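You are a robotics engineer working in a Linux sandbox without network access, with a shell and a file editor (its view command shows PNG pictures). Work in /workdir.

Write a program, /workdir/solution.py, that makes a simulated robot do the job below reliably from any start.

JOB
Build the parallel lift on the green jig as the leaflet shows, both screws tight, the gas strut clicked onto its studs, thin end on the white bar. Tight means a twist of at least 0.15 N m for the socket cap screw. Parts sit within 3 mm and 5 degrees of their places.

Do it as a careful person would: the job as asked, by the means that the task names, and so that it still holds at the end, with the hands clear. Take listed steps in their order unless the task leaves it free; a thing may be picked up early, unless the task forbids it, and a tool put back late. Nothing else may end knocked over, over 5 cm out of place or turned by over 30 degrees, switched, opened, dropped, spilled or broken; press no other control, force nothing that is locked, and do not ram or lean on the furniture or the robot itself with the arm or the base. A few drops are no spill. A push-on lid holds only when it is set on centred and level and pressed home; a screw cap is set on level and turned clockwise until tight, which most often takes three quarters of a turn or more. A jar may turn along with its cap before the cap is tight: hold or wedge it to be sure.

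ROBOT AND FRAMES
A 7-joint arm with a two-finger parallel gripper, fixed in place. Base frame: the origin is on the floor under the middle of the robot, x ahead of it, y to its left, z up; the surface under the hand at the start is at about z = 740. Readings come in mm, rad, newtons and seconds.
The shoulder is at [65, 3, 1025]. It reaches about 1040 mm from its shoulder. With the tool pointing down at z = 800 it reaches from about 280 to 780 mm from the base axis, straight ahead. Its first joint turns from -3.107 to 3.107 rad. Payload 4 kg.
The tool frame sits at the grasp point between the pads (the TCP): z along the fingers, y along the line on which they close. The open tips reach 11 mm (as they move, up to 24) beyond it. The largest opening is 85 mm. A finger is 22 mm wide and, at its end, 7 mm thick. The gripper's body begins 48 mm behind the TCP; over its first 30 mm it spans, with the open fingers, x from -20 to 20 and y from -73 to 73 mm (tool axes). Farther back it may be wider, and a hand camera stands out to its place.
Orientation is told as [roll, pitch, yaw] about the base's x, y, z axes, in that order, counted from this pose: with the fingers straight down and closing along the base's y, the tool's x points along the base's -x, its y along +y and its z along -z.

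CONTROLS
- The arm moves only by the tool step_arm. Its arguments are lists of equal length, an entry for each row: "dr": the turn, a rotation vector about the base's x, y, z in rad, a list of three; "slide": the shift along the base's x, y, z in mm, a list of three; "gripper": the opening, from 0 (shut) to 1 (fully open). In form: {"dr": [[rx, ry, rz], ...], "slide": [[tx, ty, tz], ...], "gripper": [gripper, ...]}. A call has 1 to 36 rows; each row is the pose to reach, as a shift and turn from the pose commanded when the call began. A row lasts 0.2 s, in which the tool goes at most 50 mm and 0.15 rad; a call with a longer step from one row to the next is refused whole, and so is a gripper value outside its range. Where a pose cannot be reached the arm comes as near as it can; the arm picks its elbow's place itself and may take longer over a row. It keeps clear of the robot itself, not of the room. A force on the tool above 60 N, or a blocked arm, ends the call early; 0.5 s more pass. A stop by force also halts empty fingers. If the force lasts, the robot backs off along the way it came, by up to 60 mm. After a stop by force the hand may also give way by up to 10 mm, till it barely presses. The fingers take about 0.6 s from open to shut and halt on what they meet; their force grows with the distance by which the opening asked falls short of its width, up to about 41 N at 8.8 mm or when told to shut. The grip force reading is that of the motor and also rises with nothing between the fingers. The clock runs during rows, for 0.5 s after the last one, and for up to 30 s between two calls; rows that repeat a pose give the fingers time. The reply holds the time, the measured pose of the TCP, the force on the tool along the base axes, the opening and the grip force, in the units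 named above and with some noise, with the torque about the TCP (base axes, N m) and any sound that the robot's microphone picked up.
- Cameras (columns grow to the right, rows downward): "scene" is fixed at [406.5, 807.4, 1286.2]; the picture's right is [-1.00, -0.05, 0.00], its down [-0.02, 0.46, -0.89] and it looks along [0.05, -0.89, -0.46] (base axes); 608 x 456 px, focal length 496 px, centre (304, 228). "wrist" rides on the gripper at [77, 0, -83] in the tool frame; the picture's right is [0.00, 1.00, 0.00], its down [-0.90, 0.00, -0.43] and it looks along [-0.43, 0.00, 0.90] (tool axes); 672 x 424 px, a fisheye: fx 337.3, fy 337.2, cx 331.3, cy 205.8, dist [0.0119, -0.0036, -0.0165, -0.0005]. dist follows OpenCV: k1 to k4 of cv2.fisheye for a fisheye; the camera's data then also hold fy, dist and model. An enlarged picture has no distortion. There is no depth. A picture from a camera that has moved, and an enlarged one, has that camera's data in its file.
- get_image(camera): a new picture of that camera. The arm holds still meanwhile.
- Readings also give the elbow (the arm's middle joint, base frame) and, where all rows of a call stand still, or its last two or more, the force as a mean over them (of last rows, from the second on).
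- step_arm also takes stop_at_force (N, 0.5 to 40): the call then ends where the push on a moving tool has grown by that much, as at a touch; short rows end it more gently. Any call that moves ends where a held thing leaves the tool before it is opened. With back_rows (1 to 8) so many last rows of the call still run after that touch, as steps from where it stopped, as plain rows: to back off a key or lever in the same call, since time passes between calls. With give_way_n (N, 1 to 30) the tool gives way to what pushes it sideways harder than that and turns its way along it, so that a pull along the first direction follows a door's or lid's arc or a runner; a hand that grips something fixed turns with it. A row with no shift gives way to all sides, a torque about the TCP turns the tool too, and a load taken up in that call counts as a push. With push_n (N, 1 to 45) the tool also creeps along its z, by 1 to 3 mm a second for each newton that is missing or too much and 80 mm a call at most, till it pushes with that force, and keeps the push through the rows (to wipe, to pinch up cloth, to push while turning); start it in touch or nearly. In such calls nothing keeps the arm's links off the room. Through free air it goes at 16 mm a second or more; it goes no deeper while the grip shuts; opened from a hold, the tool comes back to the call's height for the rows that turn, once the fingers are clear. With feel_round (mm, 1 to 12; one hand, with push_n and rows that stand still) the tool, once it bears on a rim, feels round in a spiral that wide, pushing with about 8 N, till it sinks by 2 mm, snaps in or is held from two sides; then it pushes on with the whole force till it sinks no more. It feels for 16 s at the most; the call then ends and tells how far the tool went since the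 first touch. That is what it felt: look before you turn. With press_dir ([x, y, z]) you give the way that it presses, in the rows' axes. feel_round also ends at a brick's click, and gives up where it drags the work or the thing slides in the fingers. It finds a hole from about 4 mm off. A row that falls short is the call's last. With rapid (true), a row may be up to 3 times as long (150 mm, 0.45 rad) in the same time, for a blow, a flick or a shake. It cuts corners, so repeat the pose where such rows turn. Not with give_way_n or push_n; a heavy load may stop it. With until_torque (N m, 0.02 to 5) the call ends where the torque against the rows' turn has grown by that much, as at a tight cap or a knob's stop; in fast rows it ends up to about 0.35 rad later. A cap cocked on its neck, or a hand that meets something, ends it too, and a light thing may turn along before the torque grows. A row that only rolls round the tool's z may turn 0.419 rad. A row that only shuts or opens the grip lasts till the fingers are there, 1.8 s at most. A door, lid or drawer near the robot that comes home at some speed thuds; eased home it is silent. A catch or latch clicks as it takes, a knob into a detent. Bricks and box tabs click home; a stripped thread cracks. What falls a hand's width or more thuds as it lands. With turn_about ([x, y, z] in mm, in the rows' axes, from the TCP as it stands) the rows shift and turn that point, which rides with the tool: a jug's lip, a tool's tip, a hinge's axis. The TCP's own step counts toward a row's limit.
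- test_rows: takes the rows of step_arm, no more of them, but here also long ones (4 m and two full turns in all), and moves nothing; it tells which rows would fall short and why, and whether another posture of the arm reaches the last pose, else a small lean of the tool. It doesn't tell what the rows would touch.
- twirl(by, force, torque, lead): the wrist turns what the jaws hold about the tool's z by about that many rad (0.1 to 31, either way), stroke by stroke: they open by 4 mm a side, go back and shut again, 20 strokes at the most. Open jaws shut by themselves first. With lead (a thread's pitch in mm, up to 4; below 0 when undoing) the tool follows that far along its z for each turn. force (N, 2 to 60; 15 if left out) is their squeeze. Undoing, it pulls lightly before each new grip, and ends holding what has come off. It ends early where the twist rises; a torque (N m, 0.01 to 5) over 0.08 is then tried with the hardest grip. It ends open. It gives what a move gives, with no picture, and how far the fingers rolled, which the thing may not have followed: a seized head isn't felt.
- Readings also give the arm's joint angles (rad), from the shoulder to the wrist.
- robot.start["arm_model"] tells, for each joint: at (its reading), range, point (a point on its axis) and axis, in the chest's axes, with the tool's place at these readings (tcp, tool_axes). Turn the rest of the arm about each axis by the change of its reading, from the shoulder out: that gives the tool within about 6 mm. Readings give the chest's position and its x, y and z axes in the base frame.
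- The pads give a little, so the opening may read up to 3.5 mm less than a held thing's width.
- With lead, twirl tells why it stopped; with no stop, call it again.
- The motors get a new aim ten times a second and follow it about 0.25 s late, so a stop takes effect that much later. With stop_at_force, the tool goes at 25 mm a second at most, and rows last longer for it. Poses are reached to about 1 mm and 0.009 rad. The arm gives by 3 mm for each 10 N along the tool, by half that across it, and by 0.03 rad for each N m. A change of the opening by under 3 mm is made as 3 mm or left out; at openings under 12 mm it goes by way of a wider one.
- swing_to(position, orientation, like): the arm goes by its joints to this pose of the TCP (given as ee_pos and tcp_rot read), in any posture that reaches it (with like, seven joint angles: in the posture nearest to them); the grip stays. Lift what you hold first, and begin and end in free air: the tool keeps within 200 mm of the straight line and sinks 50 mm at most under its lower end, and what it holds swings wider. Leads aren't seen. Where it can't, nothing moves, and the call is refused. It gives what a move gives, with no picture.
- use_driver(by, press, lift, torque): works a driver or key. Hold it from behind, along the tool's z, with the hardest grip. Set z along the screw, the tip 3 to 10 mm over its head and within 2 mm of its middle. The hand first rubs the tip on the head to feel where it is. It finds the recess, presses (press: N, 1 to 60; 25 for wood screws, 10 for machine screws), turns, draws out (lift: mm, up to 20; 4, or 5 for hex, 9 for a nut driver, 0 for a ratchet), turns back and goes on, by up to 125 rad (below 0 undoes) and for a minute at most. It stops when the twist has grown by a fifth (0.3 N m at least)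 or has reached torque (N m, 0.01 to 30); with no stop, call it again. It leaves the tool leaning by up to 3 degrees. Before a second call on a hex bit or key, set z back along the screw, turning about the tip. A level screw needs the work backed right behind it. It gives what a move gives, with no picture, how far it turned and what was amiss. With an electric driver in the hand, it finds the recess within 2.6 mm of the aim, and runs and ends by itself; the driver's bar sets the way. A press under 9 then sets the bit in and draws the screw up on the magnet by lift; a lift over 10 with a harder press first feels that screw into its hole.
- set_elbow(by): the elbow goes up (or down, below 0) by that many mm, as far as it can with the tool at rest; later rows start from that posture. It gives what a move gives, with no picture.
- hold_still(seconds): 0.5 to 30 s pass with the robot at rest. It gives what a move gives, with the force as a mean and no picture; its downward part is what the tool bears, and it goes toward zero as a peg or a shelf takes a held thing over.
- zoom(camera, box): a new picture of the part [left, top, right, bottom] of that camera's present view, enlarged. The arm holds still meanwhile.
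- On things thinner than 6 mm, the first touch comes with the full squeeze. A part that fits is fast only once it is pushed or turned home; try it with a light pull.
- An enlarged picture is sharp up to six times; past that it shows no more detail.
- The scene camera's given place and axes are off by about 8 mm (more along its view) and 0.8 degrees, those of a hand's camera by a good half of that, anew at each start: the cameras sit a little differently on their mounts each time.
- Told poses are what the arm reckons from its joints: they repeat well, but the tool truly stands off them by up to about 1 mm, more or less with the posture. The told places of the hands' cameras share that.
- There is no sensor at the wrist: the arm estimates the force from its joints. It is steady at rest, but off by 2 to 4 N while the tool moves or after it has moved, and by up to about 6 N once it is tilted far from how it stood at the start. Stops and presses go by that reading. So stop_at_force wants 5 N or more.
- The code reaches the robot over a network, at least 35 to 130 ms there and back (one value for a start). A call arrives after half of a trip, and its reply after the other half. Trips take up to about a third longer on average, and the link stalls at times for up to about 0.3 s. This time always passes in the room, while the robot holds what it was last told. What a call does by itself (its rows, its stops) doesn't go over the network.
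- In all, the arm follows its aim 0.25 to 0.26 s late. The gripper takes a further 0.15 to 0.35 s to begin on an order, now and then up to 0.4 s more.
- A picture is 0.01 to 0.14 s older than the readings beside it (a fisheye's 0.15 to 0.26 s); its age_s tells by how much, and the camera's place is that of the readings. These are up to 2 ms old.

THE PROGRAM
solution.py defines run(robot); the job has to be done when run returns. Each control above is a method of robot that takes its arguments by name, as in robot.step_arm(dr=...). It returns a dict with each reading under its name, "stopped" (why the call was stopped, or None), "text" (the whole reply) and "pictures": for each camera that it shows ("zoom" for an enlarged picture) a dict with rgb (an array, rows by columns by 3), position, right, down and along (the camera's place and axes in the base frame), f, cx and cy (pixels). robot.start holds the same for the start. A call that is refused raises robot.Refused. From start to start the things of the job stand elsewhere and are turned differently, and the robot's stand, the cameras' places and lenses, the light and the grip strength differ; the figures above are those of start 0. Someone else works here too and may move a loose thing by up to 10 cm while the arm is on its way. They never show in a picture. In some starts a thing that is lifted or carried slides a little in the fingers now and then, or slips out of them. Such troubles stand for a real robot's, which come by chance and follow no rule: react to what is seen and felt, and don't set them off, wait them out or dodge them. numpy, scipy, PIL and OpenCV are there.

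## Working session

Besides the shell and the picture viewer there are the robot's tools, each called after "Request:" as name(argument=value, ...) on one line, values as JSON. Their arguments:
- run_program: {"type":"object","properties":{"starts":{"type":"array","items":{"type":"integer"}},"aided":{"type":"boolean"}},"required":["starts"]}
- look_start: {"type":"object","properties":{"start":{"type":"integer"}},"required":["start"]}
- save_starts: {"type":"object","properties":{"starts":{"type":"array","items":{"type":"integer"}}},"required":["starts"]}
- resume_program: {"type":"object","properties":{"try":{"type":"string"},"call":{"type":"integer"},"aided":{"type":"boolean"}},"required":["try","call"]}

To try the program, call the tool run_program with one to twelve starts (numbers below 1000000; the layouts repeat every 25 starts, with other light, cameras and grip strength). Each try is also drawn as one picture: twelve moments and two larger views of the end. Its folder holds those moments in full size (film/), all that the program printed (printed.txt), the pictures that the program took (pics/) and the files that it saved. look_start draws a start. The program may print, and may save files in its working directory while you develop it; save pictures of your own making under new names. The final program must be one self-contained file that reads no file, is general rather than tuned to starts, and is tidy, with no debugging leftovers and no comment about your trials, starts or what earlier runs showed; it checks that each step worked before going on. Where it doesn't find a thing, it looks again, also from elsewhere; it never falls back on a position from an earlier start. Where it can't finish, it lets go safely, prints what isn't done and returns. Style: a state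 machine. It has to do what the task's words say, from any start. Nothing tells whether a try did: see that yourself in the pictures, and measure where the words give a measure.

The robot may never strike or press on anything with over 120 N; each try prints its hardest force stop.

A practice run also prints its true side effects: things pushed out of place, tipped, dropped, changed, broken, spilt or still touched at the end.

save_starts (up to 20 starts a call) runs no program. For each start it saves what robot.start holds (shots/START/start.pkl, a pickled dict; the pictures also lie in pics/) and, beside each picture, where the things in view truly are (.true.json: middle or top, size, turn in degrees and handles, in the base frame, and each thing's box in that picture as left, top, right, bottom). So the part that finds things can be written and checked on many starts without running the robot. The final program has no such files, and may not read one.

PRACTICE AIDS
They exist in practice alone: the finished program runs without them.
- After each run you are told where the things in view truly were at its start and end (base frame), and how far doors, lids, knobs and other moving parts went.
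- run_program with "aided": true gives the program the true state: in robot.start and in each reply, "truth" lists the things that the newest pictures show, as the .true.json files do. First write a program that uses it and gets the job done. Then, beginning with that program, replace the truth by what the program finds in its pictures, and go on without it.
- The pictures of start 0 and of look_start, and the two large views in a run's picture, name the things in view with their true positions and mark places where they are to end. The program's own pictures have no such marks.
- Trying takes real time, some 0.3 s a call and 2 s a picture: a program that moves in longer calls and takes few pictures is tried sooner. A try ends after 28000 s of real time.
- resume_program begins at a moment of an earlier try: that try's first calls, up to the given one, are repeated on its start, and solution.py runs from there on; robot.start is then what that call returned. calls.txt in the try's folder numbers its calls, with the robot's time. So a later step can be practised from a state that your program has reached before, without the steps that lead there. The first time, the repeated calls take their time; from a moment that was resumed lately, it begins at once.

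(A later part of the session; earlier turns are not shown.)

```bash
cd /workdir; cat src/e_planner.py
```

```text
# ---------------------------------------------------------------------------------------
# Planning grasps and ways
# ---------------------------------------------------------------------------------------

PAD_HALF = 11.0
LEAST_GAP = 0.6
ROOMY = 7.0
INLAND = 100.0
SIGHT_LINES = np.array([(-np.sin(slant), 0, np.cos(slant)) for slant in (0.01, 0.2, 0.4, 0.54)])


class Grasp:
    """A tool pose in the frame of a thing.

    Its use is to "place" the thing exactly, or only to "shift" it, to "pluck" it out of a corner,
    to "tip" it over, to "drag" it, or to "nudge" it with the shut finger tips.
    """

    def __init__(self, tool, width, cost, use):
        self.tool, self.width, self.cost, self.use = tool, width, cost, use


def pinches(rest, points, width, depths, pitches, rolls=(), headings=(0, np.pi), use="place"):
    """Grasps of a resting thing at points, the pads reaching down past them by a depth.

    Pitches and rolls count to both sides. Earlier points and depths in the lists are preferred.
    """
    found = []
    pitches = sorted({side * pitch for pitch in pitches for side in (1, -1)})
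    rolls = [0] + [side * roll for roll in rolls for side in (1, -1)]
    for (i, point), (k, depth), pitch, roll, heading in itertools.product(
            enumerate(points), enumerate(depths), pitches, rolls, headings):
        depth = (depth - (width / 2 + 10) * abs(np.sin(roll))) / np.cos(roll)
        sine, cosine = abs(np.sin(pitch)), np.cos(pitch)
        aside = max(0, PAD_HALF - depth / (sine + cosine)) * min(1, abs(pitch) / 0.7)
        bite = (depth - (PAD_HALF - aside) * sine) / cosine
        if bite > 2:
            axes = tool_axes(heading, pitch, roll)
            on_pad = np.array([-np.sign(pitch) * aside, 0, tip_reach(width) - bite])
            tool = inverse(rest) @ pose(apply(rest, point) - axes @ on_pad, axes)
            cost = (0.2 * i + 0.5 * k + 1.2 * abs(pitch) + 3 * abs(roll) + 0.3 * (pitch < 0)
                    + {"shift": 1, "pluck": 5}.get(use, 0))
            found.append(Grasp(tool, width, cost, use))
    return sorted(found, key=lambda grasp: grasp.cost)


def upset_grasps(shape, rest):
    """Grasps from which an upset thing can be tipped over."""
    if shape.round_about_z:
        width = 2 * shape.blocks[0].half[0]
        return pinches(rest, [EZ * 7], width, [5, 9], (0.3, 0.5, 0.65, 0.8),
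                       headings=(np.pi / 2, -np.pi / 2), use="tip")
    middle, width = (8.5, 17) if shape is STRUT else (10, 28 if rest[2, 2] < -0.9 else 20)
    return pinches(rest, [(x, 0, middle) for x in np.array([0, 14, -14]) - 20 * (shape is STRUT)],
                   width, [7.4, 4.5], (0, 0.3, 0.6, 0.8, 1.0), (0.15, 0.3), use="tip")


def tipping_pose(thing):
    """The pose in which to let an upset thing go, so that it falls over towards a fair rest."""
    shape = thing.shape
    angle = shape.upsets[thing.posture - shape.fair_rests]
    return shape.rolled(angle - np.sign(angle) * (1.3 if angle == np.pi else 0.92))


@functools.lru_cache(maxsize=None)
def grasps_of(shape, posture):
    if posture >= shape.fair_rests:
        return upset_grasps(shape, shape.rests[posture])
    flat, side = np.eye(4), shape.rests[posture]

    def end_to_end(length, depths):
        return pinches(side, [(0, y, length / 2) for y in (0, 5, -5, 8.5, -8.5)], length, depths,
                       (0, 0.2, 0.4, 0.6), headings=(np.pi / 2, -np.pi / 2), use="shift")

    def skew(height, width, depth):
        return pinches(side, [(0, y, height) for y in (0, 6, -6)], width, [depth], (0, 0.3),
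                       headings=[k * np.pi / 6 for k in range(12) if k % 3], use="pluck")

    if shape is DOWEL and posture == 0:
        return pinches(flat, [EZ * 38], 10, [12], (0, 0.2, 0.4, 0.6), headings=[0])
    if shape is DOWEL:
        return (pinches(side, [EZ * 33, EZ * 25], 10, [4.2], (0, 0.3, 0.7, 0.85))
                + pinches(side, [EZ * 25, EZ * 12, EZ * 42], 10, [4.2, 2.8], (0, 0.3), [0.2],
                          use="shift")
                + end_to_end(50, [4.2, 2.5]))
    if shape is BUSH and posture == 0:
        return pinches(flat, [EZ * 22.5], 22.8, [5.5, 9], (0, 0.2, 0.4, 0.6, 0.8), headings=[0])
    if shape is BUSH:
        return (pinches(side, [EZ * 22.5], 22.8, [9.5], (0, 0.3, 0.6, 0.75, 0.9))
                + pinches(side, [EZ * 22.5], 22.8, [7, 4], (0, 0.3), [0.2], use="shift")
                + end_to_end(25, [8, 3]) + skew(15, 29, 7))
    if shape is SCREW:
        return (pinches(side, [EZ * 28.5], 13, [6.7], (0, 0.12), [0.15])
                + pinches(side, [EZ * 25], 13, [6.0], (0.25, 0.5, 0.75), [0.15])
                + pinches(side, [EZ * 25], 13, [4.5, 3], (0, 0.25, 0.5), use="shift")
                + pinches(side, [EZ * 7], 7.8, [3.8, 2.5], [0], use="shift")
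                + end_to_end(28, [4.8, 3]) + skew(23, 20, 4.5))
    if shape is PLATE:
        points = [(x, 0, 4) for x in (0, 12, -12, 30, -30, 44, -44)]
        return (pinches(flat, points, 42, [6.5, 3.2], (0, 0.15, 0.3, 0.45, 0.6, 0.75, 0.9, 1.05))
                + pinches(flat, points[:3], 42, [9.5, 13], (0, 0.3, 0.6), (0.14, 0.28),
                          use="shift"))
    if shape is STRUT:
        points = [(x, 0, 8.5) for x in (-20, -8, -34, 2, -48)]
        return (pinches(flat, points, 17, [7.4], (0, 0.2, 0.4, 0.6, 0.8, 1.0), [0.22])
                + pinches(flat, points[:3], 17, [4.5], (0, 0.3), use="shift")
                + pinches(flat, [(x, 0, 8) for x in (-STRUT_SOCKET, STRUT_SOCKET)], 17.6, [6.5],
                          (0.5, 0.75, 1.0, 1.15), headings=np.arange(16) * np.pi / 8, use="drag"))
    return (pinches(flat, [(x, 0, 12) for x in (0, 12, -12, 26, -26)], 28, [9, 3.2],
                    (0, 0.2, 0.4, 0.6, 0.8))
            + pinches(flat, [(x, 0, 10) for x in (110, -110, 55, -55)], 28, [8.5],
                      (0, 0.3, 0.6, 0.9), [0.15], use="drag"))


def touches(thing):
    """Ways to lay an edge of the shut finger tips on top of a thing."""
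    found = []
    for block, share in itertools.product(thing.shape.blocks, (0, 0.7, -0.7)):
        longest = np.eye(3)[block.half.argmax()] * block.half
        inside = apply(thing.pose @ block.frame, share * longest)
        plumb = inside + np.outer(np.arange(0, 40, 0.3), EZ)
        top = plumb[thing.distance(plumb) < 0.3][-1]
        for k, pitch in itertools.product(range(12), (0.08, 0.4, 0.75)):
            axes = tool_axes(k * np.pi / 6, pitch)
            tool = pose(top - axes @ [4 - PAD_HALF, 0, tip_reach(0)], axes)
            found.append(Grasp(inverse(thing.pose) @ tool, 0, 2 * pitch + abs(share)
                               + (thing.corners[:, 2].max() - top[2]) / 6, "nudge"))
    return sorted(found, key=lambda grasp: grasp.cost)


def likenesses(shape, at):
    """The poses in which a shape looks just as it does at this one."""
    if shape.round_about_z and abs(at[2, 2]) > 0.85:
        return [at @ flat_pose(0, 0, 0, k * np.pi / 8) for k in range(16)]
    if shape is DOWEL:
        return [at, at @ pose(EZ * 50, rot(EX * np.pi))]
    return [at, at @ flat_pose(0, 0, 0, np.pi)] if shape.spin < np.pi else [at]


def as_gripped(grasp, lay):
    """A thing's pose in the tool's frame once the jaws have centred it and squared it up."""
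    pads, error = EZ * (tip_reach(grasp.width) - 5), lay @ grasp.tool
    return (pose(apply(error, pads) * [1, 0, 1], rot(EY * rotvec(error[:3, :3])[1]))
            @ pose(-pads) @ inverse(grasp.tool))


class Stance:
    """How the hand stands at one end of a move: the thing's pose, and the opening there."""

    def __init__(self, cost=np.inf, at=None, opening=None):
        self.cost, self.at, self.opening = cost, at, opening


class Move:
    """A way to take a thing from one stance to another; final if that is its place."""

    def __init__(self, thing, grasp, source, target, final):
        self.thing, self.grasp, self.final = thing, grasp, final
        self.source, self.target = source, target
        self.cost = grasp.cost + source.cost + target.cost


def cheapest(options):
    options = [option for option in options if option and np.isfinite(option.cost)]
    return min(options, key=lambda option: option.cost, default=None)


class Planner:
    """Chooses grasps and ways that the arm reaches and that keep clear of the known things."""

    def __init__(self, hand):
        self.hand = hand
        self.things, self.vain_grasps = [], []
        self.floor = TABLE_HEIGHT
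        self.table = None

    def others(self, thing):
        return [other for other in self.things if other is not thing]

    def gap(self, balls, things, most=ROOMY):
        for thing in things:
            most = thing.gap(*balls, most)
        return most

    def from_edge(self, point):
        """How far inside the table's edge a point is."""
        return cv2.pointPolygonTest(self.table, (point[0], point[1]), True)

    def stance(self, shape, at, grasp, things):
        """The cost of holding a thing at a pose and of opening the fingers there."""
        tool = at @ grasp.tool
        strain = self.hand.strain(tool) + self.hand.strain(raised(tool, 45)) / 2
        if np.isinf(strain) or tool[2, 2] > (-0.1 if shape is SCREW else -0.35):
            return Stance()
        strain += 1.5 * np.arccos(min(1, -(SIGHT_LINES @ tool[2, :3]).min()))
        strain += 3 * sum(is_near(tool, vain, 12, 0.25) for vain in self.vain_grasps)
        shut = self.gap(self.hand.balls(tool, grasp.width), things)
        own_gap = 1.5 if grasp.use in ("place", "drag") else -3
        best = Stance()
        for play in (7, 4.5, 2.5) if shut >= LEAST_GAP else ():
            opening = grasp.width + 2 * play
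            centres, radii = balls = self.hand.balls(tool, opening)
            gap = min(shut, self.gap(balls, things))
            if (gap >= LEAST_GAP and (centres[:, 2] - radii).min() > self.floor + 0.2
                    and self.gap(balls, [Thing(shape, at)]) > own_gap):
                cost = strain + 2.5 * (1 - gap / ROOMY) ** 2 + 0.15 * (7 - play)
                best = cheapest([best, Stance(cost, at, opening)])
                if gap > 4.5:
                    break
        return best

    def best_stance(self, shape, at, grasp, things):
        """The cheapest stance at a pose, or at one in which the shape looks the same."""
        best, poses = Stance(), likenesses(shape, at)
        strains = [self.hand.strain(like @ grasp.tool) for like in poses]
        for k in np.argsort(strains):
            if strains[k] < best.cost:
                best = cheapest([best, self.stance(shape, poses[k], grasp, things)]) or best
        return best

    def sources(self, thing, things, drags=False):
        """Each grasp by which a thing can be taken where it lies, with its stance."""
        for grasp in grasps_of(thing.shape, thing.posture):
            if (grasp.use == "drag") == drags:
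                stance = self.best_stance(thing.shape, thing.pose, grasp, things)
                if np.isfinite(stance.cost):
                    yield grasp, stance

    def best_sources(self, thing, things, count, drags=False):
        sources = self.sources(thing, things, drags)
        return sorted(sources, key=lambda pair: pair[0].cost + pair[1].cost)[:count]

    def direct(self, thing, slot, things, targets):
        """The best move of a thing straight to its place; targets remembers the stances there."""
        best = None
        for grasp in grasps_of(thing.shape, thing.posture):
            if grasp.use != "place" or best and grasp.cost > best.cost:
                continue
            if grasp not in targets:
                targets[grasp] = Stance()
                for short, cost in slot.releases.items():
                    stance = self.best_stance(thing.shape, raised(slot.pose, short), grasp, things)
                    stance.cost += cost
                    targets[grasp] = cheapest([targets[grasp], stance]) or stance
            if grasp.cost + targets[grasp].cost < (best.cost if best else np.inf):
                source = self.best_stance(thing.shape, thing.pose, grasp, things)
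                best = cheapest([best, Move(thing, grasp, source, targets[grasp], True)])
        if best and thing.askew:
            best.cost += 12
        return best

    def free_poses(self, thing, laying, things):
        """Poses in which a thing could be laid on the bare table, within easy reach."""
        spots = []
        for radius, azimuth in itertools.product(range(380, 741, 40), np.arange(-1.1, 1.11, 0.07)):
            spot = self.hand.round_shoulder(radius, azimuth, self.floor + 8)
            room = min(self.from_edge(spot) - 25,
                       self.gap((spot[None], np.zeros(1)), things, thing.shape.radius + 55))
            if room > min(thing.shape.radius, 60) + 15:
                spots.append((np.linalg.norm(spot - thing.centre) / 8 - room, tuple(spot)))
        chosen = []
        for _, spot in sorted(spots):
            if len(chosen) < 7 and all(np.linalg.norm(np.subtract(spot, c)) > 70 for c in chosen):
                chosen.append(spot)
        for spot, k in itertools.product(chosen, range(min(12, len(thing.shape.yaws(laying))))):
            at = flat_pose(0, 0, self.floor, k * np.pi / 6) @ laying
            shift = (spot - apply(at, thing.shape.centre)) * [1, 1, 0]
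            laid = Thing(thing.shape, shifted(at, shift))
            if self.gap((laid.shell, np.zeros(len(laid.shell))), things, 15) >= 15:
                yield laid

    def staging(self, thing, slot, things, targets, grasps=None, tip=True):
        """A move that lays a thing down elsewhere, so that it can go to its place from there."""
        grasps = grasps or self.best_sources(thing, things, 60 if thing.upset else 12)
        onward, slot = [], None if thing.upset else slot
        laying = tipping_pose(thing) if thing.upset and tip else thing.rest
        for laid in self.free_poses(thing, laying, things) if grasps else ():
            move = self.direct(laid, slot, things, targets) if slot else None
            if move or not slot:
                onward.append(((move.cost if move else 0)
                               + np.linalg.norm(laid.centre - thing.centre) / 400, laid.pose))
        best = None
        for cost, at in sorted(onward, key=lambda option: option[0])[:30]:
            for (grasp, source), drop in itertools.product(grasps, (0, 3, 6.5, 10)):
                if not best or cost + drop + grasp.cost + source.cost < best.cost:
                    target = self.best_stance(thing.shape, raised(at, drop), grasp, things)
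                    target.cost += cost + drop
                    best = cheapest([best, Move(thing, grasp, source, target, False)])
        return best

    def dragging(self, thing, things):
        """A move that draws a thing nearer along the table, and turns it towards the arm."""
        moves = []
        grasps = self.best_sources(thing, things, 3, drags=True)
        azimuth = self.hand.azimuth(thing.centre)
        for (grasp, source), pull, aside, turn in itertools.product(
                grasps, (60, 110, 160), (-0.6, 0, 0.6), (-0.5, 0, 0.5)):
            held_at = apply(source.at @ grasp.tool, EZ * 20)
            at = (pose(held_at - pull * level(azimuth + aside)) @ flat_pose(0, 0, 0, turn)
                  @ pose(-held_at) @ source.at)
            target = self.stance(thing.shape, at, grasp, things)
            if np.isfinite(target.cost) and self.is_free(
                    self.hand.way(source.at @ grasp.tool, at @ grasp.tool, 15), target.opening,
                    Thing(thing.shape, inverse(grasp.tool)), things, 4):
                centre = apply(at, thing.shape.centre)
                target.cost += (self.hand.polar(pose(centre))[0] / 30
                                + 3 * abs(np.sin(bearing(at[:3, 0]) - self.hand.azimuth(centre))))
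                moves.append(Move(thing, grasp, source, target, False))
        return cheapest(moves)

    def nudging(self, thing, things):
        """A move that draws a thing, with the finger tips on its top, to where it can be taken."""
        def room(at):
            shell = Thing(thing.shape, at).shell
            return self.gap((shell, np.zeros(len(shell))), things, 0)

        ends = []
        for k, length in itertools.product(range(12), (14, 30)):
            way = [shifted(thing.pose, level(k * np.pi / 6) * length * s) for s in (0, 0.5, 1)]
            moved = Thing(thing.shape, way[-1])
            if min(map(room, way)) > room(thing.pose) - 1 and self.from_edge(moved.centre) > 25:
                costs = [grasp.cost + stance.cost for grasp, stance in self.sources(moved, things)]
                remoteness = self.hand.polar(pose(moved.centre))[0]
                ends.append((min(costs, default=remoteness / 10) - length / 15, way))
        grasps = [grasp for grasp in touches(thing)
                  if self.hand.strain(thing.pose @ grasp.tool) < 2.5
                  and self.is_free([thing.pose @ grasp.tool], 0, None, things, LEAST_GAP)]
        for (cost, way), grasp in itertools.product(sorted(ends, key=lambda end: end[0]), grasps):
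            if self.is_free([at @ grasp.tool for at in way], 0, None, things, LEAST_GAP):
                return Move(thing, grasp, Stance(0.0, way[0], 0), Stance(cost, way[-1], 0), False)
        return None

    def next_move(self, parts, slot):
        """The best move towards filling a slot with one of the parts."""
        targets = {part: {} for part in parts}
        move = cheapest(self.direct(part, slot, self.others(part), targets[part]) for part in parts)
        if move and move.cost < 6:
            return move
        staged = cheapest(self.staging(part, slot, self.others(part), targets[part])
                          for part in parts)
        if staged:
            staged.cost += 1
        return (cheapest([move, staged])
                or cheapest(self.staging(part, None, self.others(part), {}, tip=False)
                            for part in parts if part.upset)
                or cheapest(self.dragging(part, self.others(part)) for part in parts)
                or cheapest(self.nudging(part, self.others(part)) for part in parts))

    def rescue(self, part, coming, slot, slots):
        """A move that takes a part away, if a coming thing would leave no good grasp of it."""
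        if coming.distance(part.shell).min() > 90:
            return None
        now = self.others(part)
        then = now + [coming]
        if any(grasp.cost + stance.cost < 5 for grasp, stance in self.sources(part, then)):
            return None
        grasps = self.best_sources(part, now, 12)
        later = [s.thing for s in slots[:slots.index(slot)] if not s.filled]
        return self.staging(part, None, now + later, {}, grasps) if grasps else None

    def bulk(self, tool, opening, load):
        """Balls that cover the hand and its load."""
        centres, radii = self.hand.balls(tool, opening)
        shell = apply(tool, load.shell) if load else np.zeros((0, 3))
        return np.vstack([centres, shell]), np.r_[radii, np.zeros(len(shell))]

    def is_free(self, poses, opening, load, things, margin):
        """Whether the arm reaches the poses, with the hand and its load clear of the things.

        A way may begin in postures that would not be chosen, if the arm is in one already.
        """
        def out_of_reach(tool):
            return np.isinf(self.hand.strain(tool, slack=0.08))

        later = itertools.dropwhile(out_of_reach, poses) if out_of_reach(self.hand.pose) else poses
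        if any(map(out_of_reach, later)):
            return False
        return all(self.gap(self.bulk(tool, opening, load), things, margin) >= margin
                   for tool in poses)

    def lowest(self, tool, opening, load):
        """The height of the lowest point of the hand and its load."""
        centres, radii = self.bulk(tool, opening, load)
        return (centres[:, 2] - radii).min()

    def inland(self, load):
        """Poses that take a load which could roll away from the table's edge before it goes up."""
        hand, centre, options = self.hand, apply(self.hand.pose, load.centre), []
        for rise, length, k in itertools.product((1, 15, 30), (30, 55, 80), range(12)):
            shift, high = length * level(k * np.pi / 6), raised(hand.pose, rise)
            gain = min(INLAND, self.from_edge(centre + shift)) - self.from_edge(centre)
            if load.shape.round_about_z and gain > 15:
                options.append((rise + length / 10 - gain, [high, shifted(high, shift)]))
        for _, stations in sorted(options, key=lambda option: option[0]):
            if self.is_free(hand.way(*stations, 8), hand.opening, load, self.things, 9):
                return stations
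        return []

    def stations(self, end, opening, load):
        """Poses by way of which the tool gets to the end: up, across and down."""
        hand = self.hand
        levels = [self.lowest(tool, opening, load) - self.floor for tool in (hand.pose, end)]
        if min(levels) > 70 and self.is_free(hand.way(hand.pose, end, 25), opening, load,
                                             self.things, 12):
            return [end]
        detours = itertools.product((76, 100, 130, 170, 220, 290), (0, 40, 100, 180, 280))
        for height, pull in sorted(detours, key=sum):
            ends = []
            for tool, low in zip((hand.pose, end), levels):
                rise, clear = max(0, height - low), max(0, 68 - low)
                inward = min(pull, max(0, hand.polar(tool)[0] - 430))
                ends.append((raised(tool, clear if inward else rise),
                             shifted(tool, EZ * rise - inward * level(hand.azimuth(tool[:3, 3])))))
            high = [*ends[0], *ends[1][::-1]]
            across = [step for a, b in zip(high, high[1:]) for step in hand.way(a, b, 25)]
            if self.is_free(across[1:-1], opening, load, self.things, 6):
                legs = zip(high, high[1:] + [end])
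                return [start for start, after in legs if not np.allclose(start, after)] + [end]
        return None

    def vantages(self, points, axes, distance, opening, load, lens, wanted):
        """Poses from which the camera sees the points, near the given axes and line of sight."""
        target = points.mean(axis=0)
        outward = np.cross(level(self.hand.azimuth(target)), EZ)
        options = []
        for lean, scale, slant, side in itertools.product(
                (0, 0.15, -0.15, 0.3, -0.3, 0.5, 0.75), (1, 0.85, 1.25),
                (0.08, 0.2, 0.32, 0.44, 0.54), (0, 0.2, -0.2, 0.4, -0.4)):
            leaning = rot(outward * lean) @ axes
            sight = leaning @ unit(np.array([-np.tan(slant), np.tan(side), 1]))
            tool = pose(target - scale * distance * sight - leaning @ CAMERA_MOUNT[:3, 3], leaning)
            cost = (3 * np.arccos(min(1, sight @ wanted)) + 4 * abs(lean) + abs(scale - 1)
                    + self.hand.strain(tool) / 2)
            options.append((cost, tool))
        for cost, tool in sorted(options, key=lambda option: option[0]):
            if np.isinf(cost):
                return
            pixels = fisheye_pixels(tool @ CAMERA_MOUNT, lens, points)
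            if pixels.min() < 22 or pixels[:, 0].max() > 640 or pixels[:, 1].max() > 255:
                continue
            rays = np.linspace(points, apply(tool, CAMERA_MOUNT[:3, 3]), 40)[5:].reshape(-1, 3)
            hiding = [t for t in self.things if t.shape in (KEY, LEAFLET)]
            hiding += [Thing(load.shape, tool @ load.pose)] if load else []
            if (self.gap((rays, np.zeros(len(rays))), hiding) > 3
                    and self.lowest(tool, opening, load) > self.floor + 30
                    and self.is_free([tool], opening, load, self.things, 9)):
                yield tool

    def poke(self, point, radius, opening):
        """The pose in which the finger tips lie on a level disc round a point."""
        options = []
        for k, pitch in itertools.product(range(-5, 6), (0, 0.1, 0.2, 0.3)):
            heading = self.hand.azimuth(point) + k * np.pi / 8
            axes = rot(np.cross(level(self.hand.azimuth(point)), EZ) * pitch) @ tool_axes(heading)
            tool = pose(point + EZ * radius * np.tan(pitch) - axes[:, 2] * tip_reach(opening), axes)
            cost = (self.hand.strain(tool) + self.hand.strain(raised(tool, 40)) / 2
                    + 4 * pitch + 0.1 * abs(k))
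            if np.isfinite(cost):
                gap = self.gap(self.hand.balls(raised(tool, 4), opening), self.things, 3.5)
                options.append(Stance(cost + 3.5 - gap, tool))
        best = cheapest(options)
        if not best:
            raise Trouble("the finger tips cannot reach a place that has to be pressed")
        return best.at
```

```bash
cd /workdir; cat src/c_hand.py src/f_eye.py
```

```text
# ---------------------------------------------------------------------------------------
# The arm and its hand
# ---------------------------------------------------------------------------------------

UPPER_ARM, FOREARM, WRIST_TO_TCP = 420.8, 314.3, 309.5
JOINT_GIVE = np.array([0.5e-6] * 4 + [2e-6] * 3)
FULL_OPENING = 85.0
SETTLING_ROWS = 4
HARDEST_PUSH = 53
CAMERA_MOUNT = pose((77, 0, -83), np.array([[0, -0.903, -0.43], [1, 0, 0], [0, -0.43, 0.903]]))


def tip_reach(opening):
    """How far the finger tips stand beyond the TCP."""
    return float(np.interp(opening, [0, 10, 20, 30, 40, 50, 60, 85],
                           [24.1, 24.4, 24.2, 23.7, 22.7, 21.1, 18.9, 11.1]))


def finger_parts(opening):
    """The corners of convex pieces that make up the fingers, in the tool's frame."""
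    tip, inner = tip_reach(opening), opening / 2
    knuckle = np.interp(opening, [0, 85], [62, 69]), np.interp(opening, [0, 85], [-63, -84])
    pieces = (([(inner, tip), (inner + 7.5, tip), (inner + 14.5, tip - 37), (inner, tip - 38)], 11),
              ([(inner + 2, tip - 38), (inner + 15, tip - 37), (inner + 32, tip - 47), knuckle,
                (30, -85)], 13.5),
              ([(inner + 1, tip - 41), (inner + 14, tip - 41), (20, -80), (7, -80)], 20))
    return [np.array([(x, side * y, z) for y, z in outline for x in (-half, half)])
            for outline, half in pieces for side in (1, -1)]


@functools.lru_cache(maxsize=None)
def gripper_balls(opening):
    """Centres and radii of balls that cover the fingers, the hand, its camera and the wrist."""
    skin = []
    for part, spacing in zip(finger_parts(opening), (4, 4, 8, 8, 9, 9)):
        front, back = part[::2], part[1::2]
        rim = np.vstack([segment(a, b, spacing)[:-1] for a, b in zip(front, np.roll(front, 1, 0))])
        skin += [rim + shift for shift in segment(np.zeros(3), back[0] - front[0], spacing)]
    bulk = ([(x, y, -64, 17) for x in (-6, 6) for y in (-18, 0, 18)]
            + [(0, 0, -z, 46) for z in (108, 135)] + [(0, 0, -z, 54) for z in range(170, 380, 35)]
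            + [(x, y, z, 19) for x in (70, 94) for y in (-9, 9) for z in (-88, -110)]
            + [(-48, 0, z, 19) for z in (-90, -115)] + [(55, y, -160, 36) for y in (-22, 22)])
    balls = np.vstack([np.pad(np.vstack(skin), ((0, 0), (0, 1))), bulk])
    return balls[:, :3], balls[:, 3]


def fisheye_pixels(camera, lens, points):
    """Where points lie in the wrist camera's whole picture."""
    p = apply(inverse(camera), points)
    off_axis = np.arctan2(np.linalg.norm(p[:, :2], axis=1), p[:, 2])
    return [lens["cx"], lens["cy"]] + lens["f"] * off_axis[:, None] * unit(p[:, :2])


class Hand:
    """Moves the tool and keeps its latest readings."""

    def __init__(self, robot):
        self.robot = robot
        self.model = robot.start["arm_model"]
        self.chest = np.array(robot.start["chest position"], float)
        first_joint = self.model["point"][0]
        self.shoulder = self.chest + [first_joint[0], first_joint[1], 0.0]
        self.asked_opening = FULL_OPENING
        self.sounds = []
        self.pressed_to = None
        self.note(robot.start)

    def note(self, reply):
        self.reply = reply
        axes = Rotation.from_euler("xyz", reply["tcp_rot"]).as_matrix() @ TOOL_DOWN
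        self.pose = pose(reply["ee_pos"], axes)
        self.force = np.array(reply["wrist_force"], float)
        self.joints = np.array(reply["joint angles"], float)
        self.opening = reply["width"]
        if reply.get("heard"):
            self.sounds.append(str(reply["heard"]))
        return reply

    @property
    def place(self):
        return self.pose[:3, 3]

    def azimuth(self, place):
        return bearing(place - self.shoulder)

    def round_shoulder(self, radius, azimuth, height):
        return self.shoulder * [1, 1, 0] + radius * level(azimuth) + EZ * height

    def posture(self, tool):
        """Joint angles for a pose with the elbow upright, and the reach that is left."""
        d = tool[:3, 3] - WRIST_TO_TCP * tool[:3, 2] - self.shoulder
        span = np.linalg.norm(d)
        cosine = (span ** 2 - UPPER_ARM ** 2 - FOREARM ** 2) / (2 * UPPER_ARM * FOREARM)
        elbow = np.arccos(np.clip(cosine, -1, 1))
        lift = np.arctan2(np.hypot(d[0], d[1]), d[2]) - np.arctan2(
            FOREARM * np.sin(elbow), UPPER_ARM + FOREARM * np.cos(elbow))
        m = (rot(EZ * bearing(d)) @ rot(EY * (lift + elbow))).T @ tool[:3, :3] * [-1, -1, 1]
        wrist = [-np.arctan2(m[1, 2], m[0, 2]), np.arccos(np.clip(m[2, 2], -1, 1)),
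                 -np.arctan2(m[2, 1], -m[2, 0])]
        if abs(wrist[0]) > 2.0:
            wrist = [wrap(wrist[0] + np.pi), -wrist[1], wrap(wrist[2] + np.pi)]
        return np.array([bearing(d), lift, 0.0, elbow, *wrist]), UPPER_ARM + FOREARM - span

    def strain(self, tool, slack=0.0):
        """How awkward a pose is for the arm: 0 at ease, infinite out of reach.

        The slack lets the wrist go that much nearer to its stops.
        """
        q, spare = self.posture(tool)
        if spare < 2.5 or q[3] > 2.48 or q[1] < -0.1 or max(abs(q[5:]) - [1.95, 2.85]) > slack:
            return np.inf
        return (max(0, 1 - spare / 35) ** 2 * 2 + max(0, 0.45 - q[5]) * 2
                + max(0, abs(q[6]) - 2.2) * 1.5 + max(0, q[3] - 2.15) * 4
                + max(0, abs(q[5]) - 1.6) * 6 + max(0, 0.1 - q[1]) * 5 + 0.12 * abs(q[6]))

    def balls(self, tool, opening):
        """Balls that cover the hand and the forearm at a pose."""
        centres, radii = gripper_balls(round(opening))
        q = self.posture(tool)[0]
        elbow = self.shoulder + UPPER_ARM * (level(q[0]) * np.sin(q[1]) + EZ * np.cos(q[1]))
        forearm = np.linspace(apply(tool, -EZ * WRIST_TO_TCP), elbow, 8)
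        return np.vstack([apply(tool, centres), forearm]), np.r_[radii, [60] * 8]

    def compliance(self):
        """How far the TCP gives for each newton on it, as a 3 x 3 matrix."""
        moved, points, axes = np.eye(4), [], []
        for at, point, axis, angle in zip(self.model["at"], self.model["point"],
                                          self.model["axis"], self.joints):
            points.append(apply(moved, point))
            axes.append(moved[:3, :3] @ axis)
            turn = rot(np.array(axis) * (angle - at))
            moved = moved @ pose(point - turn @ point, turn)
        jacobian = np.cross(axes, apply(moved, self.model["tcp"]) - np.array(points)).T
        along = self.pose[:3, 2]
        return jacobian * JOINT_GIVE @ jacobian.T + 0.15 * (np.eye(3) + np.outer(along, along))

    def rows(self, slides, turns=None, **options):
        turns = np.zeros((len(slides), 3)) if turns is None else turns
        return self.note(self.robot.step_arm(
            dr=np.asarray(turns, float).tolist(), slide=np.asarray(slides, float).tolist(),
            gripper=[float(self.asked_opening / FULL_OPENING)] * len(slides), **options))

    def polar(self, tool):
        """A pose as radius, azimuth, height, twist and lean, the last two from the arm's plane."""
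        azimuth = self.azimuth(tool[:3, 3])
        heading, lean = heading_and_lean(rot(-EZ * azimuth) @ tool[:3, :3])
        wrist = self.joints[6] if tool is self.pose else self.posture(tool)[0][6]
        return np.array([np.linalg.norm((tool[:3, 3] - self.shoulder)[:2]), azimuth, tool[2, 3],
                         wrist + wrap(heading - wrist), lean[0], lean[1]])

    def way(self, start, end, stride=45.0):
        """Poses from start to end round the shoulder, a row's step apart."""
        first = self.polar(start)
        change = self.polar(end) - first
        length = np.linalg.norm(change[:3] * [1, first[0] + max(change[0], 0), 1])
        turn = abs(change[1] + change[3]) + np.linalg.norm(change[4:]) + abs(change[1]) / 2
        count = int(max(length / stride, turn / 0.135)) + 1
        steps = first + np.outer(np.arange(1, count + 1) / count, change)
        return [pose(self.round_shoulder(radius, azimuth, height),
                     rot(EZ * azimuth) @ rot([*lean, 0]) @ tool_axes(twist))
                for radius, azimuth, height, twist, *lean in steps]

    def route(self, *stations, stride=45.0):
        return [step for start, end in zip((self.pose,) + stations, stations)
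                for step in self.way(start, end, stride)]

    def follow(self, poses, **options):
        """Runs through poses; tells whether it did so without a stop."""
        for first in range(0, len(poses), 36 - SETTLING_ROWS):
            chunk = poses[first:first + 36 - SETTLING_ROWS]
            chunk = chunk + chunk[-1:] * SETTLING_ROWS
            turns = [rotvec(t[:3, :3] @ self.pose[:3, :3].T) for t in chunk]
            if self.rows([t[:3, 3] - self.place for t in chunk], turns, **options)["stopped"]:
                return False
            if not is_near(self.pose, chunk[-1], 6.0, 0.06):
                return False
        return True

    def go(self, *stations, stride=45.0):
        """Moves through free air by way of the given poses."""
        if not self.follow(self.route(*stations, stride=stride)):
            raise Trouble("the arm did not get where it was sent (%s)" % self.reply["stopped"])

    def feel(self, tool, force=8.0):
        """Moves slowly to a pose; tells whether it got there without touching anything."""
        return self.follow(self.way(self.pose, tool, 4.0), stop_at_force=force)

    def settle(self, tool, within=0.45, tries=4):
        """Works off the small error that is left after a move."""
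        for _ in range(tries):
            error = tool[:3, 3] - self.place
            turn = rotvec(tool[:3, :3] @ self.pose[:3, :3].T)
            if max(np.hypot(*error[:2]), abs(error[2]) / 2, 70 * np.linalg.norm(turn)) < within:
                break
            self.rows([0.75 * error] * SETTLING_ROWS, [0.75 * turn] * SETTLING_ROWS)

    def lift(self, by):
        count = int(abs(by) / 20) + 1
        if abs(by) > 1:
            self.rows([EZ * by * (k + 1) / count for k in range(count)])

    def grip(self, opening):
        self.asked_opening = opening
        self.rows(np.zeros((2, 3)))

    def raise_elbow(self):
        if abs(self.joints[2]) > 0.3:
            self.note(self.robot.set_elbow(by=200))

    def swing(self, tool):
        """Goes by the joints to a pose, into the posture with the elbow upright."""
        angles = Rotation.from_matrix(tool[:3, :3] @ TOOL_DOWN).as_euler("xyz")
        self.note(self.robot.swing_to(position=tool[:3, 3].tolist(), orientation=angles.tolist(),
                                      like=self.posture(tool)[0].tolist()))

    def press(self, xy, floor, limit, step=2.5, steady=False):
        """Pushes straight down over xy till the TCP is at the floor or the force at its limit.

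        The limit is a force, or a function that gives one for each height of the TCP.
        The arm's give would take the tool aside, so the aim is set off against it; a steady
        push also steers back to the spot of the first touch. The push is taken off again.
        """
        give = self.compliance()[:, 2]
        rest, aim, spot, steer = self.force[2], self.place.copy(), None, np.zeros(2)
        for _ in range(60):
            sag = max(0.0, self.place[2] - aim[2])
            sag += step / 2 if sag > 1.5 else 0.0
            drop = min(step, max(0.8, self.place[2] - floor + 0.4))
            new = np.r_[xy + steer - give[:2] / give[2] * sag, aim[2] - drop]
            stopped = self.rows([new - aim])["stopped"]
            aim = self.place.copy() if stopped else new
            force = self.force[2] - rest
            allowed = limit(self.place[2]) if callable(limit) else limit
            if stopped or force > allowed or self.force[2] > HARDEST_PUSH or self.place[2] < floor:
                break
            if steady and force > 8:
                spot = self.place[:2] if spot is None else spot
                drift = self.place[:2] - spot
                steer = np.clip(steer - (drift - np.clip(drift, -0.3, 0.3)), -4, 4)
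        self.pressed_to = self.place[2]
        self.rows([np.r_[xy, self.place[2]] - aim])


# ---------------------------------------------------------------------------------------
# The camera on the hand
# ---------------------------------------------------------------------------------------

SURVEY_BOX = (166, 5, 496, 335)


class Eye:
    """Takes enlarged pictures with the wrist camera."""

    def __init__(self, robot, hand):
        self.robot, self.hand = robot, hand
        self.lens = robot.start["pictures"]["wrist"]
        self.correction = np.eye(4)
        self.table_colour = None

    def overlook(self, radius, azimuth, height, pitch):
        """The tool's pose that puts the camera at a place round the shoulder."""
        axes = tool_axes(azimuth, pitch)
        return pose(self.hand.round_shoulder(radius, azimuth, height) - axes @ CAMERA_MOUNT[:3, 3],
                    axes)

    def shoot(self, box):
        reply = self.robot.zoom(camera="wrist", box=[int(edge) for edge in box])
        return reply["pictures"]["zoom"], self.hand.pose, self.hand.opening

    def develop(self, shot):
        return View(*shot, self.table_colour, self.correction)

    def view(self, points, margin):
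        """A view of the points and of a margin round them, from where the hand is."""
        camera = self.hand.pose @ CAMERA_MOUNT @ self.correction
        pixels = fisheye_pixels(camera, self.lens, points)
        border = margin * self.lens["f"] / np.linalg.norm(points.mean(axis=0) - camera[:3, 3])
        size = np.array(self.lens["rgb"].shape[1::-1])
        half = np.clip(np.ptp(pixels, axis=0).max() / 2 + border, 50, size[1] / 2 - 1)
        middle = np.clip((pixels.min(axis=0) + pixels.max(axis=0)) / 2, half, size - half)
        return self.develop(self.shoot([*(middle - half), *(middle + half)]))
```

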